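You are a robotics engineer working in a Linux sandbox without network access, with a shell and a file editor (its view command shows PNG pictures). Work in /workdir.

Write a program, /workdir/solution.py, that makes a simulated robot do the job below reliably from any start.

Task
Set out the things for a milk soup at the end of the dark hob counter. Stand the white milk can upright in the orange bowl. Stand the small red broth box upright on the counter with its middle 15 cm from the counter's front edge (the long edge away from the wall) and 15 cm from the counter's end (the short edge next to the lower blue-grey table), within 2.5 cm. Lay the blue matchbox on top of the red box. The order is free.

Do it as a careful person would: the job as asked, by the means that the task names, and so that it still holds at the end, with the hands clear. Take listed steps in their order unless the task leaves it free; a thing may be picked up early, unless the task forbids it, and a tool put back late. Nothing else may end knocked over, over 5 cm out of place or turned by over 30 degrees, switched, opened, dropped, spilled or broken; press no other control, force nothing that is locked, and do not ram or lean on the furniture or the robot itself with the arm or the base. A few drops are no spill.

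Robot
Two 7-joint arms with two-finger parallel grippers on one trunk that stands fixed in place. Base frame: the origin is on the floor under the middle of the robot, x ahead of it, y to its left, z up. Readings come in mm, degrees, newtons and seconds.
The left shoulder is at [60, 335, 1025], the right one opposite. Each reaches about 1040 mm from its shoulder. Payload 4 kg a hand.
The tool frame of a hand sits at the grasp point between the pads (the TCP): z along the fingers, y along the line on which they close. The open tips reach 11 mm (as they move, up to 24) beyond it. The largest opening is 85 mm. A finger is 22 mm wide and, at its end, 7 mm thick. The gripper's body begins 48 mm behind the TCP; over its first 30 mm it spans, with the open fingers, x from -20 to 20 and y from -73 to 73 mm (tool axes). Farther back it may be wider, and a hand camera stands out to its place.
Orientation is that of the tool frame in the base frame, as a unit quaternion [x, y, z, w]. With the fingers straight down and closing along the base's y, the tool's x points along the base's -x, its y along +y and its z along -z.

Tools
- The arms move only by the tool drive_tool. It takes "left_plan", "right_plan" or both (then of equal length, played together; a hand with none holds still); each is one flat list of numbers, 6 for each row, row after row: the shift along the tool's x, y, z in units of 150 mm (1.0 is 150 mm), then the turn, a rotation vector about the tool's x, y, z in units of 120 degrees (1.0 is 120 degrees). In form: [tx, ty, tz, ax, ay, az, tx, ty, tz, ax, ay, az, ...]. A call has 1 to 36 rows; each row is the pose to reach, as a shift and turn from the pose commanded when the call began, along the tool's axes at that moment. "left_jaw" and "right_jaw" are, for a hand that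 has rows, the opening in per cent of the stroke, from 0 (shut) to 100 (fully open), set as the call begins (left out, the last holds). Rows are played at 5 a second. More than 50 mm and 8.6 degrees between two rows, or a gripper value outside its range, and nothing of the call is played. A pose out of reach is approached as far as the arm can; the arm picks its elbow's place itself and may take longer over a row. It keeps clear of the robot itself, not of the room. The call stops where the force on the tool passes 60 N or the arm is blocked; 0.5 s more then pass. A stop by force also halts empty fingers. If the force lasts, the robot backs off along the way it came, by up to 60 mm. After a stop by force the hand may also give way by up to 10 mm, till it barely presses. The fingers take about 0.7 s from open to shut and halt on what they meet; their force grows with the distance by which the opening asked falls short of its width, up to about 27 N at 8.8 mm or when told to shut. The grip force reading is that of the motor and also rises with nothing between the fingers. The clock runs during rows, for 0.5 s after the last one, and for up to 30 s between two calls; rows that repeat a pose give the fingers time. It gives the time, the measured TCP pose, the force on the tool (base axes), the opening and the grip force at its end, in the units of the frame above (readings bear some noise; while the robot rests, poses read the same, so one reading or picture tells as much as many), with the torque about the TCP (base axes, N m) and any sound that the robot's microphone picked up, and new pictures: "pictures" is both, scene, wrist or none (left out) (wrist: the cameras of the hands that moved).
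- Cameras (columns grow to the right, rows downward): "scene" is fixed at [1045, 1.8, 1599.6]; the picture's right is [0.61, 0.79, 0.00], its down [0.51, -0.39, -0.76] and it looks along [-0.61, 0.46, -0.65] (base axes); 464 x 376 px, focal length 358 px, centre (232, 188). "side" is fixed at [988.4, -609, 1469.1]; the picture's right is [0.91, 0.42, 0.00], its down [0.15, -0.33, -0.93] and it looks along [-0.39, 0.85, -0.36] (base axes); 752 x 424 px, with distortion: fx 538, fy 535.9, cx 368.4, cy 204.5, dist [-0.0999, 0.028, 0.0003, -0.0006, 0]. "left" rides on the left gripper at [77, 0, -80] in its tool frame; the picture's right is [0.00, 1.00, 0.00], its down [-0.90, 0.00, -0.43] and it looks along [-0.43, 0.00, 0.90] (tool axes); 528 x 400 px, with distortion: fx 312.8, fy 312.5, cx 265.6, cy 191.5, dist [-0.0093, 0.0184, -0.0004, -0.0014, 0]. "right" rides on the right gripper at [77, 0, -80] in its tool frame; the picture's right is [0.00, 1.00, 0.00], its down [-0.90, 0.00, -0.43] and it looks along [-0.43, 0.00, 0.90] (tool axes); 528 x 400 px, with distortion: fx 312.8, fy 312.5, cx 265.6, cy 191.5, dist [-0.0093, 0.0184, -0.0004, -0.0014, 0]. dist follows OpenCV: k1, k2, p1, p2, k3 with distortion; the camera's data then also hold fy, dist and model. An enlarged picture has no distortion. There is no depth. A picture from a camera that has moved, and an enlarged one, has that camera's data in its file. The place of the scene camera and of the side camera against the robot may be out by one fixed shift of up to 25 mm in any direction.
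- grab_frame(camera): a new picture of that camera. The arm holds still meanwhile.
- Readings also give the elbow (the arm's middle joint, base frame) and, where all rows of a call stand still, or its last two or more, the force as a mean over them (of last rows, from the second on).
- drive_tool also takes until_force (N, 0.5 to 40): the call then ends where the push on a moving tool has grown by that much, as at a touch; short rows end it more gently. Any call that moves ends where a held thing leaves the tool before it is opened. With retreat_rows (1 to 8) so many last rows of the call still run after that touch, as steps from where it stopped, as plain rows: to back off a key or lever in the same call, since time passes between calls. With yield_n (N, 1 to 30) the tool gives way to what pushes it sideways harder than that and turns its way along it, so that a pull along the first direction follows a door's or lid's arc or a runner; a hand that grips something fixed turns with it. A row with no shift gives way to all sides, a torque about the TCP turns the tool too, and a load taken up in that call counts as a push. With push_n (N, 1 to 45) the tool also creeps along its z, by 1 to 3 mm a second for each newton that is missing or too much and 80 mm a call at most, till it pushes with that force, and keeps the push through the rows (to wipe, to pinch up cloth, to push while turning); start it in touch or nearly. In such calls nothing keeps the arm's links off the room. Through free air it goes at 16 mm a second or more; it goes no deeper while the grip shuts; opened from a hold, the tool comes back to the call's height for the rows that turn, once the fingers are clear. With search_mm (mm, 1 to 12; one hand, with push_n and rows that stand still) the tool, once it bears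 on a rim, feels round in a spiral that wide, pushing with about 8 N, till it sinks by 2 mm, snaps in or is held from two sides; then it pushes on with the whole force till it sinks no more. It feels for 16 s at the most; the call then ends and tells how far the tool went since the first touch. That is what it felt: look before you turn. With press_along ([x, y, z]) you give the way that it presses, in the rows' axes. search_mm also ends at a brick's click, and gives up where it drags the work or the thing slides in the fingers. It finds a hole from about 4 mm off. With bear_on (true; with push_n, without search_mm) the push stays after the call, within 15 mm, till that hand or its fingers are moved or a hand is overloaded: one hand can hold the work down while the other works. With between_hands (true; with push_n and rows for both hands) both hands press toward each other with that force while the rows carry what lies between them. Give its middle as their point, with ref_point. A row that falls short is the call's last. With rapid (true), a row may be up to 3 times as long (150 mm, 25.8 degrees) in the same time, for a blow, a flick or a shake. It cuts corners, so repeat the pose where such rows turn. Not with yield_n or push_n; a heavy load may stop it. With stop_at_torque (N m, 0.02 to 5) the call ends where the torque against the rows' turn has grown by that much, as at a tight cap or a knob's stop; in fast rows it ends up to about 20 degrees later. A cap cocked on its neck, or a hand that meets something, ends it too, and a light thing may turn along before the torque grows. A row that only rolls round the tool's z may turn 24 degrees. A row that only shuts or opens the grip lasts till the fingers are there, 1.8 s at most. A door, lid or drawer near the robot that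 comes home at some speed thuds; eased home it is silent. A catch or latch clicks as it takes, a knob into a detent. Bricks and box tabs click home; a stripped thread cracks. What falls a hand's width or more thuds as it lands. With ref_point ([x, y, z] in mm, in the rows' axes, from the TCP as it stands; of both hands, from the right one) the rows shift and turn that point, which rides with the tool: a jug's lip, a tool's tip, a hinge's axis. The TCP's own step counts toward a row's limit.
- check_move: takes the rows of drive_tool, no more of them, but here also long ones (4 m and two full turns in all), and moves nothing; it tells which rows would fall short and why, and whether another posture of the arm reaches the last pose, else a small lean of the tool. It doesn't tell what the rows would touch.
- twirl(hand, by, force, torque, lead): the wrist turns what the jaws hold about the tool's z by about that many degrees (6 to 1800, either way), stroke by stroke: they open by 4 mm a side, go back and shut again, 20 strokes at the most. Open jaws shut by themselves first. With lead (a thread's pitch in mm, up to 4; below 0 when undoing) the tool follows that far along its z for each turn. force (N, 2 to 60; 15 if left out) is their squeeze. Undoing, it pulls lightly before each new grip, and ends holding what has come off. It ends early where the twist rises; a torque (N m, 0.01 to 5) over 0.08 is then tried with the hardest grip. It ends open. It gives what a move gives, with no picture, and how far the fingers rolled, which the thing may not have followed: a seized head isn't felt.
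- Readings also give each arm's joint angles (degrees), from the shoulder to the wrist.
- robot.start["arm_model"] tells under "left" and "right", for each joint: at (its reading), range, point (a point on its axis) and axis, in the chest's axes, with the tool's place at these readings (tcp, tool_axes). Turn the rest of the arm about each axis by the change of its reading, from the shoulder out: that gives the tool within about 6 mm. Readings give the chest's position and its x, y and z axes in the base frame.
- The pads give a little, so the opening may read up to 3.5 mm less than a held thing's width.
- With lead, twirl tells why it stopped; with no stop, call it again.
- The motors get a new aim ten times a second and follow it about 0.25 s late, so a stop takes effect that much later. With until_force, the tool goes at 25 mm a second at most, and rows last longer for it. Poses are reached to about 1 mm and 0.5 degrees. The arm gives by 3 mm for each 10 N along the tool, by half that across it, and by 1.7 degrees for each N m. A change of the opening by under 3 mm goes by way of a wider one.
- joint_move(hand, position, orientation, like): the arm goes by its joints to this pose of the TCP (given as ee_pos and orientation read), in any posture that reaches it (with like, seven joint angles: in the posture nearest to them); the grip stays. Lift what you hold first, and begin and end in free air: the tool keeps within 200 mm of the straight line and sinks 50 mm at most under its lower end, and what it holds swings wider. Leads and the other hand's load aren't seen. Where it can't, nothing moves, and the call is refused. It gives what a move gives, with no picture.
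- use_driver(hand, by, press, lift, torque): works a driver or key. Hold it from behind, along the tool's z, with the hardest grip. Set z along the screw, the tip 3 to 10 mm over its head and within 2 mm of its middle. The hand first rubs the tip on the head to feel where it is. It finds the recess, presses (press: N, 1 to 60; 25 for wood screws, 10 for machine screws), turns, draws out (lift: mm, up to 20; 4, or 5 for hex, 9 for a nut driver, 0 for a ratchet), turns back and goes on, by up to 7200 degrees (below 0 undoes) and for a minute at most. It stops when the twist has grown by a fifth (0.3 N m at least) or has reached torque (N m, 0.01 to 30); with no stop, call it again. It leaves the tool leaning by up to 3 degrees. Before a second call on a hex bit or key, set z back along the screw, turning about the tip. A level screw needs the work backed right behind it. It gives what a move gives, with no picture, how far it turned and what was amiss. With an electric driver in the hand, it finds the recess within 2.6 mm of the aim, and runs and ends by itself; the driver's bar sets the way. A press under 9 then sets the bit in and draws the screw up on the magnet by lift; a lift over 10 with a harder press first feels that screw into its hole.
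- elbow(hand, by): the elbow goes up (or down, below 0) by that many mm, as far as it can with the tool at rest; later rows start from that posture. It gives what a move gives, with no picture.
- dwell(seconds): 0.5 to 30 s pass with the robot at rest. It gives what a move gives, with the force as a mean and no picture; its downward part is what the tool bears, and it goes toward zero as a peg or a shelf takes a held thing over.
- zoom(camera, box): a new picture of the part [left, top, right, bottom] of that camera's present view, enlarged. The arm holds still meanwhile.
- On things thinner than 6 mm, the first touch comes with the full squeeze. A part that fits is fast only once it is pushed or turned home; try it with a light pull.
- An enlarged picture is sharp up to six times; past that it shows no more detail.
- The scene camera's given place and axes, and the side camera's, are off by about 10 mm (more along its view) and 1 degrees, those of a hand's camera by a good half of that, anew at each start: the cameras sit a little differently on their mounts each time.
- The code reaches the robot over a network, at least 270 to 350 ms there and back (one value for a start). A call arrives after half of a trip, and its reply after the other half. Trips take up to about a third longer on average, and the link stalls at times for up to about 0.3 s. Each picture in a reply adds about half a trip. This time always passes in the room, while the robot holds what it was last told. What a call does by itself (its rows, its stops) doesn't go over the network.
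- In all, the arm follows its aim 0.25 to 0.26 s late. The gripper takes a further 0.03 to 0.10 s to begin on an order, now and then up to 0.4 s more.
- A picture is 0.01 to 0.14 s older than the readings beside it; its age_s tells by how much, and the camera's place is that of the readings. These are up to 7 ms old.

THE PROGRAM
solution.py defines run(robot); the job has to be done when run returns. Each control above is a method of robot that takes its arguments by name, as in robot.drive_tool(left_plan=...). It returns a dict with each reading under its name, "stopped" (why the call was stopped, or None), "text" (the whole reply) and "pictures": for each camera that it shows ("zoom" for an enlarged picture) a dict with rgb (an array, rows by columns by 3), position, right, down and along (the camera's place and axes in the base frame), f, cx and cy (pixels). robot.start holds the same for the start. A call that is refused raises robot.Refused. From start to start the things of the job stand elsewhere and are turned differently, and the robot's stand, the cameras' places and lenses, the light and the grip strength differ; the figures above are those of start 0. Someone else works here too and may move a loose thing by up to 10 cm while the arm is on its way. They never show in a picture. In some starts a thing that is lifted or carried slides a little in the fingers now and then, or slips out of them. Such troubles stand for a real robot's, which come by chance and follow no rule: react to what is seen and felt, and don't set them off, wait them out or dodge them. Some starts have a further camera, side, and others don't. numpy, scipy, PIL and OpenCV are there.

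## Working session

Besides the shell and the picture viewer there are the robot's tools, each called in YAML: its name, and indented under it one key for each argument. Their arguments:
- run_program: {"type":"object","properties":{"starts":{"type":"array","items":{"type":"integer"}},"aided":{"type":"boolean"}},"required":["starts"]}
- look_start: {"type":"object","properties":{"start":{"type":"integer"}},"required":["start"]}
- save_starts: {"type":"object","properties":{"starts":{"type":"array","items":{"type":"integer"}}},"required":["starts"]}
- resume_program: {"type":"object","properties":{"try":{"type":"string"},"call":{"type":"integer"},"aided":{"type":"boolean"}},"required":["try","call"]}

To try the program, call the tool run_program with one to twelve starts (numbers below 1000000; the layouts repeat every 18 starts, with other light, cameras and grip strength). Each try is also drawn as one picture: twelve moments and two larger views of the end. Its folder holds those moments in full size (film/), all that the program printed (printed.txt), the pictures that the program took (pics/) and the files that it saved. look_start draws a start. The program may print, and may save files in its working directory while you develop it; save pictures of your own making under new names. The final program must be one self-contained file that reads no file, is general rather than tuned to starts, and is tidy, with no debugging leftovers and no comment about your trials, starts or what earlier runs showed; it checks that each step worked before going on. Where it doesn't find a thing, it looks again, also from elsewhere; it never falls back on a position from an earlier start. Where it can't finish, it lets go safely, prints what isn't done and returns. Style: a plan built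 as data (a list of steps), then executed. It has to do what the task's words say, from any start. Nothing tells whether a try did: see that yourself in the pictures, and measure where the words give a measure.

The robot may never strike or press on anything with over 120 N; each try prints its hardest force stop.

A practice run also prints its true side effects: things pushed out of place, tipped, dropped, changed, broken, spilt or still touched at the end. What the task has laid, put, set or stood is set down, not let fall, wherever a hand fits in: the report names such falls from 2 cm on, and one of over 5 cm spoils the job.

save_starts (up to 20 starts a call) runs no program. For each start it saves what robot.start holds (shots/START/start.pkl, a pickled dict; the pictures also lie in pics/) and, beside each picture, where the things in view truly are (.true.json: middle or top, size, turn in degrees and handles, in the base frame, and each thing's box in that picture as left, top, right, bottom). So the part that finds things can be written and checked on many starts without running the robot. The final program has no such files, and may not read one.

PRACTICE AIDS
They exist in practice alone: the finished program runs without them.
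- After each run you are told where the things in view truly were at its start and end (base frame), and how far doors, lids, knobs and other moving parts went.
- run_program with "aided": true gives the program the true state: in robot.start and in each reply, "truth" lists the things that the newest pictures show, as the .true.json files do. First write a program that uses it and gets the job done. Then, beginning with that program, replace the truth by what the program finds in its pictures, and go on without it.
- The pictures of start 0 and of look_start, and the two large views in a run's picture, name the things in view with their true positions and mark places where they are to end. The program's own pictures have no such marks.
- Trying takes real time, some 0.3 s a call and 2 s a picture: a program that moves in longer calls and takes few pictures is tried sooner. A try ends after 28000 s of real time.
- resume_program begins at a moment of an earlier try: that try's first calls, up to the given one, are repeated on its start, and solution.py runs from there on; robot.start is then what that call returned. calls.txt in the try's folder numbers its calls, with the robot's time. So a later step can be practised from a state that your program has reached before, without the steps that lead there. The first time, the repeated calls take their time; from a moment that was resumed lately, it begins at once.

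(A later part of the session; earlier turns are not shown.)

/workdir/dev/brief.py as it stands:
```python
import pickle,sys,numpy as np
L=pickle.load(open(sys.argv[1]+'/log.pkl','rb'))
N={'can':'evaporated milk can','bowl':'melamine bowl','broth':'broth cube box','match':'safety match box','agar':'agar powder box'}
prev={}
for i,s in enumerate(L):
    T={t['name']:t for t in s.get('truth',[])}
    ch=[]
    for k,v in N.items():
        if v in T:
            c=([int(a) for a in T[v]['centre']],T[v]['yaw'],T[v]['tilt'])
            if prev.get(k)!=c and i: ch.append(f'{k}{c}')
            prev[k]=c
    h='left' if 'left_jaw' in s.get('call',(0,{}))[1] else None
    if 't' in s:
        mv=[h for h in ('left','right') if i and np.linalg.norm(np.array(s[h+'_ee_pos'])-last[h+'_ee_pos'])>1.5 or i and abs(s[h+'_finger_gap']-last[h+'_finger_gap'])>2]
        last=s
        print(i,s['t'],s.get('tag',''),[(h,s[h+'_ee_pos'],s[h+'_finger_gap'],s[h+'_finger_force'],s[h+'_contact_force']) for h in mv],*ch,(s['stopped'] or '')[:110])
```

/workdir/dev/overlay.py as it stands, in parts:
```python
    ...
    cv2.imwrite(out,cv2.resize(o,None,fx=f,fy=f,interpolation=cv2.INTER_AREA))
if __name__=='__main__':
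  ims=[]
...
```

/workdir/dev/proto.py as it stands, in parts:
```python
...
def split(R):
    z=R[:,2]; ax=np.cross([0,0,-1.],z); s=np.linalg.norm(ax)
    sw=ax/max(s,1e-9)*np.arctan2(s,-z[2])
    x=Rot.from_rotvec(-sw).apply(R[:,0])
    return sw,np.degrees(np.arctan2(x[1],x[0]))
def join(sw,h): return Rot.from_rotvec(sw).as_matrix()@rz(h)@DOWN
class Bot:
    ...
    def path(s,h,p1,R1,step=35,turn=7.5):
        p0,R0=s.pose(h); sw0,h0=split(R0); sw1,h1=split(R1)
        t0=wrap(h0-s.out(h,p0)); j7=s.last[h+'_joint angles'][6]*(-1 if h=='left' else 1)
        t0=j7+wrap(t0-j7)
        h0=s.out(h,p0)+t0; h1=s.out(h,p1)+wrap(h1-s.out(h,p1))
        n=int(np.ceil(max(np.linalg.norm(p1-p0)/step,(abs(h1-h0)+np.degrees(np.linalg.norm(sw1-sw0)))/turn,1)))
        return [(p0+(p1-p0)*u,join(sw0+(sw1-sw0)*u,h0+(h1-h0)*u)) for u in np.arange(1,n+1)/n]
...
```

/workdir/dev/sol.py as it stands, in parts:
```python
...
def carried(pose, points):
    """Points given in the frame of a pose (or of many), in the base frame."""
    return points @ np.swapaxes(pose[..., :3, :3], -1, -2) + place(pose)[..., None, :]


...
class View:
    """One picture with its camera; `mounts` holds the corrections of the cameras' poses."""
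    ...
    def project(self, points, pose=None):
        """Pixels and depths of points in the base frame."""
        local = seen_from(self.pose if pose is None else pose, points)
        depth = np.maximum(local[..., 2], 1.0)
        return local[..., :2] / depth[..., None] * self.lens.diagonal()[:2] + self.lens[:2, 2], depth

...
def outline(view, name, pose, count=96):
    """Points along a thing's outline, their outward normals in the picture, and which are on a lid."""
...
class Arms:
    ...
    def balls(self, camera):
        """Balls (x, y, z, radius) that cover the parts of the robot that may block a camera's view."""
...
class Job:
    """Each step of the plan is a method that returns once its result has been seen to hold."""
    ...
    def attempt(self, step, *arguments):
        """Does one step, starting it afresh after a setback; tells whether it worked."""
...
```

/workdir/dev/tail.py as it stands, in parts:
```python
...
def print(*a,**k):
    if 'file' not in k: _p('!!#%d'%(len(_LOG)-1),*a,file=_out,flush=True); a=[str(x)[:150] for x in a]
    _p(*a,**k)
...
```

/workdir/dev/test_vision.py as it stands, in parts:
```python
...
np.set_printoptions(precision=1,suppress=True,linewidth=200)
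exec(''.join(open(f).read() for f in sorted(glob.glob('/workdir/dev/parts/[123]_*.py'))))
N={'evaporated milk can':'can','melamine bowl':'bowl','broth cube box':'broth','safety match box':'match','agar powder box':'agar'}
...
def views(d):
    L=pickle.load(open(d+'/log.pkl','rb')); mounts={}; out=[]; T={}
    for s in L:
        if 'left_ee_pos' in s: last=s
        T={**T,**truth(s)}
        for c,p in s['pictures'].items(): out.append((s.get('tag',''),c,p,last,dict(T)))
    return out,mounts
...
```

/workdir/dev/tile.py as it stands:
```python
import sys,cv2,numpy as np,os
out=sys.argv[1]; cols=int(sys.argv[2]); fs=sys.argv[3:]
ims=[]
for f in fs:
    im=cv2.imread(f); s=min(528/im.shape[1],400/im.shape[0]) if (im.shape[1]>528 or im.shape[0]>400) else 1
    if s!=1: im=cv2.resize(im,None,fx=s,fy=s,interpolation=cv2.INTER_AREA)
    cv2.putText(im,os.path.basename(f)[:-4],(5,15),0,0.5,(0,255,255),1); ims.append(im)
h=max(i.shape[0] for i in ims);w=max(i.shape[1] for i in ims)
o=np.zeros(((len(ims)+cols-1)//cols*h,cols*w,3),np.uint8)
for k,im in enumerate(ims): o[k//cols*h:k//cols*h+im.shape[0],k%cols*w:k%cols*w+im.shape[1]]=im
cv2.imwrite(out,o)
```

```bash
cd /workdir; for d in runs/007_*; do echo "== $d"; grep -v -e locate -e sag -e find_things $d/out.txt | sed -e 's/array//g; s/up1.0\/0//g; s/cpu.*//' | cut -c1-330; done
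```

```text
== runs/007_start0
#9 t27 find_corner (2, 'corner err [  1.8 -12.4   0. ] -0.0') 
== runs/007_start12
#14 t41 find_corner (4, 'corner err [  5.5 -62.5   0. ] 0.0') 
== runs/007_start13
#14 t41 find_corner (4, 'corner err [ 11.5 -45.5   0. ] 0.0') 
== runs/007_start2
#10 t30 find_corner (2, 'corner err [ 12.5 -71.5   0. ] 0.0') 
== runs/007_start3
#10 t29 find_corner (2, 'corner err [5.5 1.5 0. ] 0.0') 
== runs/007_start4
#10 t31 find_corner (2, 'corner err [  2.5 -11.5   0. ] 0.0') 
== runs/007_start7
#14 t41 find_corner (4, 'corner err [-0.   3.9  0. ] -1.5') 
== runs/007_start8
#10 t33 find_corner (2, 'corner err [-222.2  -73.9    0. ] 1.5') 
#45 t137 calibrate (['left', 'right'], 15, {'left': ([-1.2,  0.1,  2.7,  0.3, -0.4,  0.6]), 'right': ([4.3, 7.3, 2.8, 0.3, 0.2, 0.3])}, [('bowl', 'err [-1.5 -0.5  3.6] '), ('broth', 'err [-1.3 -0.9  3.6] '), ('match', 'err [-1.4 -0.7  3.6] '), ('agar', 'err [-1.4 -1.1  3.6] ')], 'corner err [-224.5  -69.5    3.6] 0.0') 
#54 t170 best_move can right w74 tilt 45>45 off [-2.   0.5 22.1] strain 0.1 0.1 crowd 0.0 0.0 
!!#63 Setback in put can bowl: the right hand was stopped: stopped in row 13 (right hand): the held thing left the tool; the commanded pose is now the measured one
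#64 t196 recover  
#70 t210 best_move can right w74 tilt 22>22 off [-1.1 -0.3 18.8] strain 0.0 0.0 crowd 0.0 0.0 
!!#73 Setback in put can bowl: the white milk can has moved
#73 t216 recover  
#79 t230 best_move can right w74 tilt 15>15 off [-0.5 -0.5 14.9] strain 0.0 0.0 crowd 0.0 0.0 
!!#87 Setback in put can bowl: the white milk can slid in the fingers
#90 t264 lower 0.2 
#93 t271 recover  
#97 t280 best_move can right w74 tilt 15>15 off [-0.5 -0.5 14.9] strain 0.0 0.0 crowd 0.0 0.0 
!!#105 Setback in put can bowl: the white milk can slid in the fingers
#108 t313 lower 0.6 
#110 t319 recover  
#114 t327 best_move can right w74 tilt 15>15 off [-0.5 -0.5 14.9] strain 0.0 0.0 crowd 0.0 0.0 
!!#122 Setback in put can bowl: the white milk can slid in the fingers
#125 t361 lower 0.2 
#128 t369 recover  
#132 t377 best_move can right w74 tilt 15>15 off [-0.5 -0.5 14.9] strain 0.0 0.0 crowd 0.0 0.0 
!!#140 Setback in put can bowl: the white milk can slid in the fingers
#142 t408 lower 11.4 
#144 t414 recover  
#146 t417 best_move broth left w30 tilt 20>20 off [-12.3   0.   33.8] strain 0.0 0.0 crowd 0.1 0.0 
!!#157 Setback in put broth spot: nothing took the weight of the red broth box
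#160 t471 lower 6.1 
#163 t479 recover  
#165 t482 best_move broth left w30 tilt 20>20 off [-11.8   0.   32.4] strain 0.0 0.0 crowd 0.9 0.0 
!!#175 Setback in put broth spot: nothing took the weight of the red broth box
#178 t529 lower 8.2 
#181 t536 recover  
#183 t540 best_move broth left w30 tilt 20>20 off [-10.8   0.   29.6] strain 0.0 0.0 crowd 1.9 0.0 
!!#193 Setback in put broth spot: nothing took the weight of the red broth box
#196 t587 lower 10.1 
#199 t595 recover  
#201 t598 best_move broth left w30 tilt 20>20 off [-19.7   0.   27.9] strain 0.0 0.0 crowd 0.7 0.0 
!!#211 Setback in put broth spot: nothing took the weight of the red broth box
#214 t645 lower 5.3 
#217 t653 recover  
#219 t656 best_move broth left w30 tilt 30>30 off [-15.8   0.   27.3] strain 0.0 0.0 crowd 0.9 0.0 
!!#229 Setback in put broth spot: nothing took the weight of the red broth box
#231 t701 lower 12.9 
#234 t709 recover  
#236 t712 best_move broth left w30 tilt 30>30 off [-15.8   0.   27.3] strain 0.0 0.0 crowd 1.0 0.0 
!!#246 Setback in put broth spot: nothing took the weight of the red broth box
#248 t757 lower 22.2 
#251 t764 recover  
#255 t772 best_move can right w74 tilt 22>22 off [-0.8 -0.8 18.8] strain 0.1 0.0 crowd 0.0 0.0 
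#269 t816 lower -0.5 
#277 t834 best_move broth left w30 tilt 30>30 off [-15.   0.  26.] strain 0.0 0.1 crowd 0.2 0.0 
!!#288 Setback in put broth spot: nothing took the weight of the red broth box
#291 t889 lower 6.8 
#294 t897 recover  
#296 t900 best_move broth left w30 tilt 30>30 off [-15.   0.  26.] strain 0.0 0.1 crowd 0.2 0.0 
!!#306 Setback in put broth spot: nothing took the weight of the red broth box
#309 t948 lower 6.2 
#312 t956 recover  
#314 t959 best_move broth left w30 tilt 30>30 off [-15.   0.  26.] strain 0.0 0.1 crowd 0.2 0.0 
!!#324 Setback in put broth spot: nothing took the weight of the red broth box
#327 t1007 lower 8.4 
#330 t1015 recover  
#332 t1018 best_move broth left w30 tilt 30>30 off [-15.   0.  26.] strain 0.0 0.1 crowd 0.2 0.0 
!!#342 Setback in put broth spot: nothing took the weight of the red broth box
#345 t1066 lower 0.5 
#348 t1075 recover  
#350 t1078 best_move broth left w30 tilt 30>30 off [-15.   0.  26.] strain 0.0 0.1 crowd 0.6 0.0 
!!#360 Setback in put broth spot: nothing took the weight of the red broth box
#363 t1126 lower 6.0 
#366 t1133 recover  
#368 t1136 best_move broth left w30 tilt 30>30 off [-15.   0.  26.] strain 0.0 0.1 crowd 0.4 0.0 
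!!#378 Setback in put broth spot: nothing took the weight of the red broth box
#381 t1184 lower 10.9 
#384 t1192 recover  
#390 t1204 best_move broth left w30 tilt 30>30 off [-12.8   0.   22.1] strain 0.0 0.1 crowd 0.3 0.0 
!!#400 Setback in put broth spot: nothing took the weight of the red broth box
#402 t1250 lower 14.4 
#405 t1258 recover  
#407 t1261 best_move broth left w30 tilt 30>30 off [-12.8   0.   22.1] strain 0.0 0.1 crowd 0.2 0.0 
!!#417 Setback in put broth spot: nothing took the weight of the red broth box
#419 t1306 lower 21.1 
#422 t1314 recover  
#424 t1317 best_move broth left w30 tilt 30>30 off [-12.8   0.   22.1] strain 0.0 0.1 crowd 0.1 0.0 
!!#434 Setback in put broth spot: nothing took the weight of the red broth box
#436 t1362 lower 25.6 
#439 t1370 recover  
#441 t1372 best_move broth left w30 tilt 20>20 off [-8.7  0.  24. ] strain 0.0 0.0 crowd 0.1 0.0 
!!#451 Setback in put broth spot: nothing took the weight of the red broth box
#453 t1417 lower 26.6 
#456 t1425 recover  
#458 t1428 best_move broth left w30 tilt 10>10 off [-4.7  0.  26.6] strain 0.0 0.0 crowd 0.0 0.0 
!!#468 Setback in put broth spot: nothing took the weight of the red broth box
#470 t1475 lower 21.4 
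#473 t1483 recover  
#475 t1486 best_move broth left w30 tilt 10>10 off [-4.4  0.  25.1] strain 0.0 0.0 crowd 0.1 0.0 
!!#485 Setback in put broth spot: nothing took the weight of the red broth box
#488 t1534 lower 5.6 
#491 t1543 recover  
!!#492 Not done: put broth spot
!!#492 Not done: put match broth
```

```bash
cd /workdir; for s in 0 2 12; do echo "== $s"; ls -la --time-style=full-iso runs/007_start$s | cut -c24-; cut -c1-200 runs/007_start$s/out.txt; tail -3 runs/007_start$s/calls.txt | cut -c1-200; tail -3 runs/007_start$s/printed.txt; done; free -m; dmesg 2>/dev/null | tail -5; cat /sys/fs/cgroup/memory.events /sys/fs/cgroup/memory.peak /sys/fs/cgroup/memory.max 2>/dev/null; ps aux --sort=-rss | head -8 | cut -c1-200; df -h . | tail -1
```

```text
== 0

nt  4096 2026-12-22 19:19:54.690356086 +0000 .
nt  4096 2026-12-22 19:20:32.958357915 +0000 ..
nt  4096 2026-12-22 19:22:00.423992868 +0000 .link
nt   533 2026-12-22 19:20:48.734358669 +0000 out.txt
nt  4096 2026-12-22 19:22:00.423603458 +0000 pics
nt     0 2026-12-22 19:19:54.055241685 +0000 printed.txt
nt 62283 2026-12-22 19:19:53.722573799 +0000 solution.py
#5 t15 find_things ([('bowl', 'err [-21.6  20.8   0. ] up1.0/0'), ('broth', 'err [-37.3  28.8   0. ] up1.0/0'), ('match', 'err [-38.   22.9   0. ] up1.0/0'), ('agar', 'err [-36.2  36.2   0. ] up1.0/0'
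#9 t27 find_corner (2, 'corner err [  1.8 -12.4   0. ] -0.0') cpu2.3
#13 t38 locate ('bowl', 'left', 'err [ 9.8 -3.1  0. ] up1.0/0') cpu2.4
#17 t47 locate ('broth', 'left', 'err [11.4 -1.6  0. ] up1.0/0') cpu1.9
#19 t50 locate ('match', 'left', 'err [11.4 -1.6  0. ] up1.0/0') cpu1.1
== 2

nt  4096 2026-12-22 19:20:33.918357961 +0000 .
nt  4096 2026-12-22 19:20:32.958357915 +0000 ..
nt  4096 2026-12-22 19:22:04.010362268 +0000 .link
nt   533 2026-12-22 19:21:43.034361265 +0000 out.txt
nt  4096 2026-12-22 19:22:04.004754914 +0000 pics
nt     0 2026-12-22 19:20:33.275040996 +0000 printed.txt
nt 62283 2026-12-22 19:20:32.963093692 +0000 solution.py
#6 t17 find_things ([('bowl', 'err [-12.3 -46.9   0. ] up1.0/0'), ('broth', 'err [ 16.9 -32.5   0. ] up1.0/0'), ('match', 'err [ 10.5 -31.2   0. ] up1.0/0'), ('agar', '[880.5  78.5 950. ] up1.0')], 'c
#10 t30 find_corner (2, 'corner err [ 12.5 -71.5   0. ] 0.0') cpu2.4
#14 t41 locate ('bowl', 'right', 'err [ 7.6 -7.3  0. ] up1.0/0') cpu2.7
#16 t46 locate ('broth', 'right', 'err [ 8.9 -4.2  0. ] up1.0/0') cpu1.0
#18 t50 locate ('match', 'right', 'err [  0.3 -10.   10. ] up0.0/0') cpu1.0
== 12

nt  4096 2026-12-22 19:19:57.006356196 +0000 .
nt  4096 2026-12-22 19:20:32.958357915 +0000 ..
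nt  4096 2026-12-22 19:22:35.274363762 +0000 .link
nt   531 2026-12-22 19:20:58.838359152 +0000 out.txt
nt  4096 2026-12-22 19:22:24.714363258 +0000 pics
nt     0 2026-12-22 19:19:56.574356176 +0000 printed.txt
nt 62283 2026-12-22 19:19:56.278192347 +0000 solution.py
#6 t17 find_things ([('bowl', 'err [ -2.3 -24.1   0. ] up1.0/0'), ('broth', 'err [0.2 1.7 0. ] up1.0/0'), ('match', 'err [ -4.5 -11.8   0. ] up1.0/0'), ('agar', 'err [ -2.8 -26.2   0. ] up1.0/0')], 'c
#14 t41 find_corner (4, 'corner err [  5.5 -62.5   0. ] 0.0') cpu4.6
#16 t48 locate ('bowl', 'left', 'err [-5.8  4.1  0. ] up1.0/0') cpu0.6
#18 t53 locate ('broth', 'left', 'err [-6.3  2.2  0. ] up1.0/0') cpu1.4
#20 t58 locate ('match', 'left', 'err [-5.3  3.9  0. ] up1.0/0') cpu0.9
               total        used        free      shared  buff/cache   available
Mem:            3984         341        3576          13         287        3643
Swap:              0           0           0
USER       PID %CPU %MEM    VSZ   RSS TTY      STAT START   TIME COMMAND
root         1  0.4  0.3  65480 13220 ?        S<Ll 18:07   0:31 /process_api --firecracker-init --addr 0.0.0.0:2024 --max-ws-buffer-size 32768 --block-local-connections --log-vsock-port 5002 --contro
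agent    12171  0.0  0.1   7112  4204 ?        R    19:57   0:00 ps aux --sort=-rss
agent      444  0.0  0.0   6144  3668 ?        Ss   18:07   0:00 bash /dev/fd/3
agent    12173  0.0  0.0   7696  3408 ?        S    19:57   0:00 cut -c1-200
agent    12146  0.0  0.0   6144  3404 ?        S    19:57   0:00 bash /dev/fd/3
agent    12172  0.0  0.0   7696  3320 ?        S    19:57   0:00 head -8
/dev/vda        252G  2.5G   79G   4% /tail: cannot open 'runs/007_start0/calls.txt' for reading: No such file or directory
tail: cannot open 'runs/007_start2/calls.txt' for reading: No such file or directory
tail: cannot open 'runs/007_start12/calls.txt' for reading: No such file or directory
```

```bash
cd /workdir; cat > dev/test_mem.py <<'EOF'
import sys,pickle,resource,time; sys.path.insert(0,'dev')
import sol
L=pickle.load(open(sys.argv[1]+'/log.pkl','rb'))
class R:
    Refused=ValueError; start=L[0]; i=0
    def __getattr__(s,n):
        def f(**k):
            s.i+=1; assert L[s.i]['call'][0]==n,(s.i,n); return L[s.i]
        return f
print('log only',resource.getrusage(0).ru_maxrss//1024,'MB')
j=sol.Job(R())
for st in sol.PREPARATION:
    t=time.time(); j.attempt(*st); print(st,resource.getrusage(0).ru_maxrss//1024,'MB','%.1fs'%(time.time()-t))
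EOF
python dev/test_mem.py runs/006_start1; du -sh runs/007_start8 runs/007_start8/log.pkl
```

```text
log only 126 MB
('clear_hands',) 130 MB 0.0s
('find_things',) 250 MB 4.3s
('find_corner',) 250 MB 2.2s
('calibrate',) 884 MB 22.4s
134M	runs/007_start8
```

```bash
cd /workdir; for s in 8 2 12 13; do ls runs/007_start$s/pics/*.png | head -7 | tr '\n' ' '; echo; done; f(){ ls runs/007_start$1/pics/*_{left,right}.png 2>/dev/null | sort | grep -v /000_ | head -$2; }; python dev/tile.py pics/t1.png 4 $(f 8 2) $(f 2 2) $(f 12 4) $(f 13 4); python -c "
import cv2; i=cv2.imread('pics/t1.png'); cv2.imwrite('pics/t1.png',cv2.resize(i,None,fx=.75,fy=.75,interpolation=cv2.INTER_AREA))"
```

```text
runs/007_start8/pics/000_left.png runs/007_start8/pics/000_right.png runs/007_start8/pics/000_scene.png runs/007_start8/pics/000_side.png runs/007_start8/pics/007_scene.png runs/007_start8/pics/008_side.png runs/007_start8/pics/011_left.png 
runs/007_start2/pics/000_left.png runs/007_start2/pics/000_right.png runs/007_start2/pics/000_scene.png runs/007_start2/pics/000_side.png runs/007_start2/pics/007_scene.png runs/007_start2/pics/008_side.png runs/007_start2/pics/011_right.png 
runs/007_start12/pics/000_left.png runs/007_start12/pics/000_right.png runs/007_start12/pics/000_scene.png runs/007_start12/pics/000_side.png runs/007_start12/pics/007_scene.png runs/007_start12/pics/008_side.png runs/007_start12/pics/011_left.png 
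runs/007_start13/pics/000_left.png runs/007_start13/pics/000_right.png runs/007_start13/pics/000_scene.png runs/007_start13/pics/000_side.png runs/007_start13/pics/007_scene.png runs/007_start13/pics/008_side.png runs/007_start13/pics/011_right.png 
```

View /workdir/pics/t1.png

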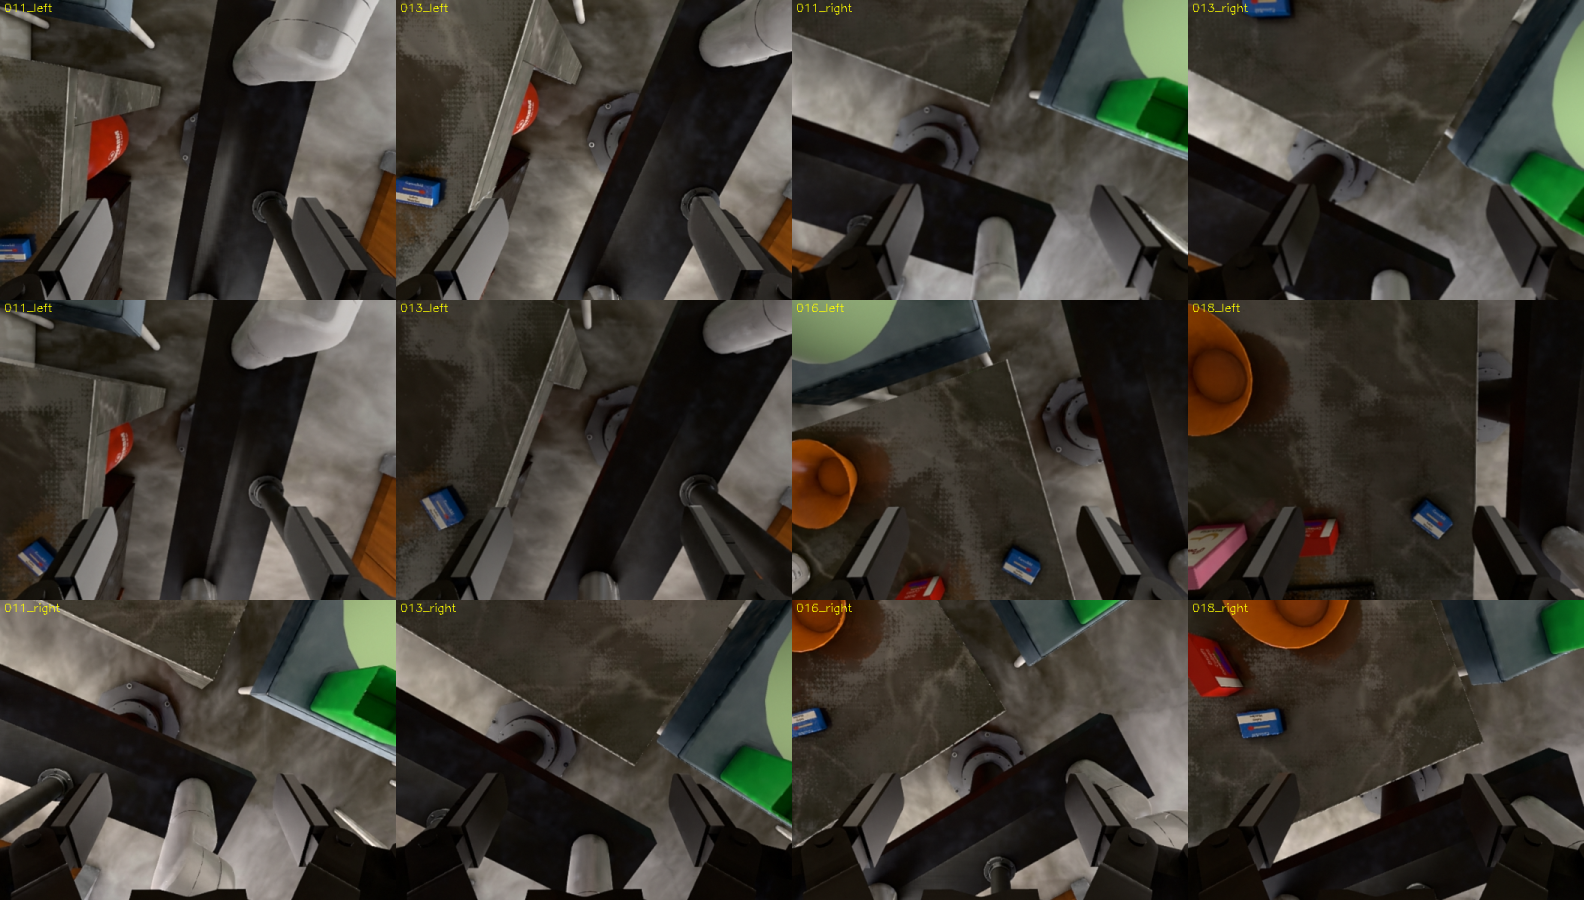

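```bash
cd /workdir; python dev/brief.py runs/007_start8 | awk '$1>=55 && $1<=92 || $1>=136 && $1<=160' | cut -c1-190; cat > dev/show.py <<'EOF'
"""show.py run idx,idx ... : pictures of these log entries with the beliefs drawn"""
import sys,pickle,glob,numpy as np; sys.path.insert(0,'/workdir/dev')
exec(''.join(open(f).read() for f in sorted(glob.glob('/workdir/dev/parts/[1-6]_*.py'))))
def load(d): return pickle.load(open('/workdir/runs/'+d+'/log.pkl','rb'))
class Fake:
    def __init__(s,L): s.start=L[0]
def state(L,i):
    """a Job as it stood at entry i, and that entry's view"""
    j=Job(Fake(L)); b=L[i]['belief']; k=j.kitchen; k.things,k.level,k.counter=dict(b['things']),b['level'],b['counter']; j.arms.mounts.update(b['mounts'])
    j.arms.readings=[s for s in L[:i+1] if 'left_ee_pos' in s][-1]
    v=[View(c,p,j.arms.mounts,j.arms.balls(c)) for c,p in L[i].get('pictures',{}).items()]
    return j,(v[0] if v else None)
def draw(v,things,im=None,col=(0,255,0)):
    if im is None: im=np.uint8(np.clip(v.rgb[:,:,::-1]*255.,0,255)).copy()
    for n,pose in things.items():
        pts=outline(v,n,pose)[0]; px,dep=v.project(carried(pose,pts))
        for p,dd in zip(px,dep):
            if abs(p).max()<3000 and dd>20: cv2.circle(im,(int(round(p[0])),int(round(p[1]))),1,col,-1)
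    return im
def tiles(ims,cols=4,f=.75,out='/workdir/pics/t1.png'):
    h,w=400,528; cols=min(cols,len(ims)); o=np.zeros(((len(ims)+cols-1)//cols*h,cols*w,3),np.uint8)
    for k,im in enumerate(ims): im=im[:h,:w]; o[k//cols*h:k//cols*h+im.shape[0],k%cols*w:k%cols*w+im.shape[1]]=im
    cv2.imwrite(out,cv2.resize(o,None,fx=f,fy=f,interpolation=cv2.INTER_AREA))
if __name__=='__main__':
    ims=[]
    for spec in sys.argv[1:]:
        d,idx=spec.split(':'); L=load(d); I=[]
        for a in idx.split(','):
            I+=range(int(a.split('-')[0]),int(a.split('-')[-1])+1)
        for i in I:
            if not L[i].get('pictures'): continue
            j,v=state(L,i); im=draw(v,j.kitchen.things); cv2.putText(im,'%s #%d %s'%(d[4:],i,'>'.join(L[i]['stack'][-3:-1])),(5,15),0,.5,(0,255,255)); ims.append(im)
    tiles(ims)
EOF
python dev/show.py 007_start8:56-62,69-73,81-88
```

```text
56 176.9  [('right', [746.3, -189.0, 1046.1], 85.3, 0.0, [0.9, -0.1, -0.8])] 
58 183.2  [('right', [780.5, -198.5, 975.8], 85.3, 0.1, [-0.4, -0.9, 0.1])] 
60 186.8  [('right', [780.6, -197.9, 976.7], 73.6, 25.6, [0.5, 0.1, 2.5])] can([784, -199, 950], -154.0, 0) 
61 189.5  [('right', [779.9, -198.0, 997.6], 73.6, 25.8, [-0.6, 0.5, -4.1])] can([783, -199, 971], -153.0, 0) 
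63 194.0  [('right', [624.4, -181.3, 1058.5], 0.0, 21.1, [-0.2, 0.9, 1.1])] can([705, -214, 950], -130.0, 0) stopped in row 13 (right hand): the held thing left the tool; the commanded pose 
64 196.3  [('right', [625.1, -182.3, 1063.6], 0.0, 20.9, [0.0, -0.5, 0.7])] 
65 200.1  [('right', [574.7, -98.7, 1088.6], 84.8, 0.0, [-0.9, -0.4, -0.1])] 
67 205.0  [('right', [513.2, -212.8, 1107.1], 84.8, 0.0, [-0.1, 0.1, 0.8])] 
69 210.3  [('right', [584.7, -234.6, 1107.8], 84.8, 0.2, [-0.8, -0.2, -0.5])] 
72 216.2  [('right', [684.9, -218.9, 1053.8], 84.8, 0.1, [-0.7, 0.4, -0.4])] can([643, -167, 950], -130.0, 0) 
74 220.5  [('right', [574.2, -98.4, 1088.4], 84.8, 0.1, [0.4, -0.3, 0.5])] 
76 225.2  [('right', [589.5, -233.7, 1107.7], 84.8, 0.1, [-0.4, -0.2, -0.7])] 
78 229.8  [('right', [530.4, -199.1, 1106.7], 84.8, 0.0, [-0.9, -0.3, -0.6])] 
81 236.5  [('right', [631.6, -178.1, 1052.3], 84.8, 0.0, [0.9, 0.0, 0.3])] 
83 243.0  [('right', [640.9, -169.3, 967.4], 84.8, 0.1, [-0.7, -0.1, -0.1])] 
85 246.7  [('right', [640.8, -169.0, 967.9], 74.0, 26.1, [-1.1, 0.3, -0.5])] 
86 249.3  [('right', [640.1, -169.3, 989.8], 73.6, 24.6, [-0.1, 0.4, -4.0])] can([642, -168, 971], -130.0, 0) 
88 254.9  [('right', [640.6, -168.4, 1055.5], 73.6, 24.7, [-1.0, -1.1, -4.3])] can([642, -167, 1037], -130.0, 1) 
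89 260.1  [('right', [641.3, -168.5, 979.1], 73.6, 24.3, [-0.3, -0.5, -4.1])] can([643, -167, 960], -130.0, 1) 
90 263.6  [('right', [640.1, -169.7, 968.7], 73.6, 24.5, [1.1, -0.3, -3.0])] can([642, -168, 950], -130.0, 0) stopped in row 12 (right hand): the force on the tool changed by as much as was 
91 266.0  [('right', [640.1, -169.6, 968.6], 85.4, 0.1, [-0.1, 0.8, 0.9])] 
92 269.2  [('right', [630.8, -178.1, 1051.9], 85.4, 0.1, [0.2, 0.0, 0.4])] 
136 390.4  [('right', [637.4, -168.9, 967.5], 85.2, 0.0, [-0.2, 0.7, -0.1])] 
138 394.0  [('right', [637.7, -169.4, 968.3], 73.8, 25.8, [-0.6, 0.5, 2.0])] 
139 396.6  [('right', [637.4, -169.4, 989.5], 73.8, 25.6, [0.9, -1.0, -4.3])] can([639, -168, 971], -129.0, 0) 
141 402.3  [('right', [636.5, -170.5, 1057.0], 73.5, 24.3, [0.2, -0.1, -4.7])] can([637, -169, 1028], -126.0, 2) 
142 407.9  [('right', [637.4, -169.5, 979.9], 73.5, 24.4, [0.7, -0.5, -2.8])] can([639, -168, 951], -126.0, 1) stopped in row 21 (right hand): the force on the tool changed by as much as was
143 410.2  [('right', [637.4, -169.4, 979.8], 85.3, 0.0, [-0.3, 0.6, -0.6])] can([638, -168, 950], -126.0, 0) 
144 413.5  [('right', [627.8, -178.8, 1063.5], 85.3, 0.1, [0.6, 0.7, 0.3])] 
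145 416.9  [('right', [578.4, 11.3, 1082.4], 85.3, 0.0, [-0.6, -0.3, -0.2])] 
147 424.4  [('right', [372.6, -554.8, 1179.4], 85.3, 0.0, [0.2, -0.8, -0.2])] 
148 429.8  [('left', [645.3, 73.2, 1045.1], 48.3, 0.1, [0.6, 0.2, -0.6])] 
150 436.3  [('left', [663.3, 72.6, 962.2], 48.3, 0.1, [0.1, 0.1, -1.2])] 
152 439.9  [('left', [663.7, 72.6, 962.3], 29.5, 25.7, [-0.4, -0.5, 0.0])] broth([678, 73, 925], 180.0, 0) 
153 442.6  [('left', [663.5, 71.9, 984.8], 29.5, 26.0, [-0.3, 0.2, -0.8])] broth([677, 72, 947], 180.0, 0) 
155 451.4  [('left', [301.0, -160.2, 982.6], 29.5, 25.1, [-0.1, -0.9, 0.1])] broth([308, -171, 941], 120.0, 3) 
156 453.7  [('left', [298.5, -158.2, 972.6], 29.5, 25.3, [1.3, -0.2, -0.7])] broth([305, -169, 931], 120.0, 4) 
157 457.9  [('left', [299.5, -158.4, 953.7], 29.5, 25.6, [0.2, 0.2, -0.3])] broth([306, -170, 912], 120.0, 3) 
158 466.1  [('left', [662.0, 74.0, 989.3], 29.5, 25.5, [0.2, 0.2, -1.1])] broth([675, 74, 948], 180.0, 3) 
159 468.5  [('left', [663.6, 72.1, 971.9], 29.5, 25.7, [0.0, 0.6, -0.5])] broth([677, 72, 930], 180.0, 3) 
160 471.0  [('left', [664.2, 72.3, 968.6], 29.5, 26.0, [1.1, 0.0, 0.6])] broth([677, 72, 927], 180.0, 3) stopped in row 7 (left hand): the force on the tool changed by as much as was asked; 
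```

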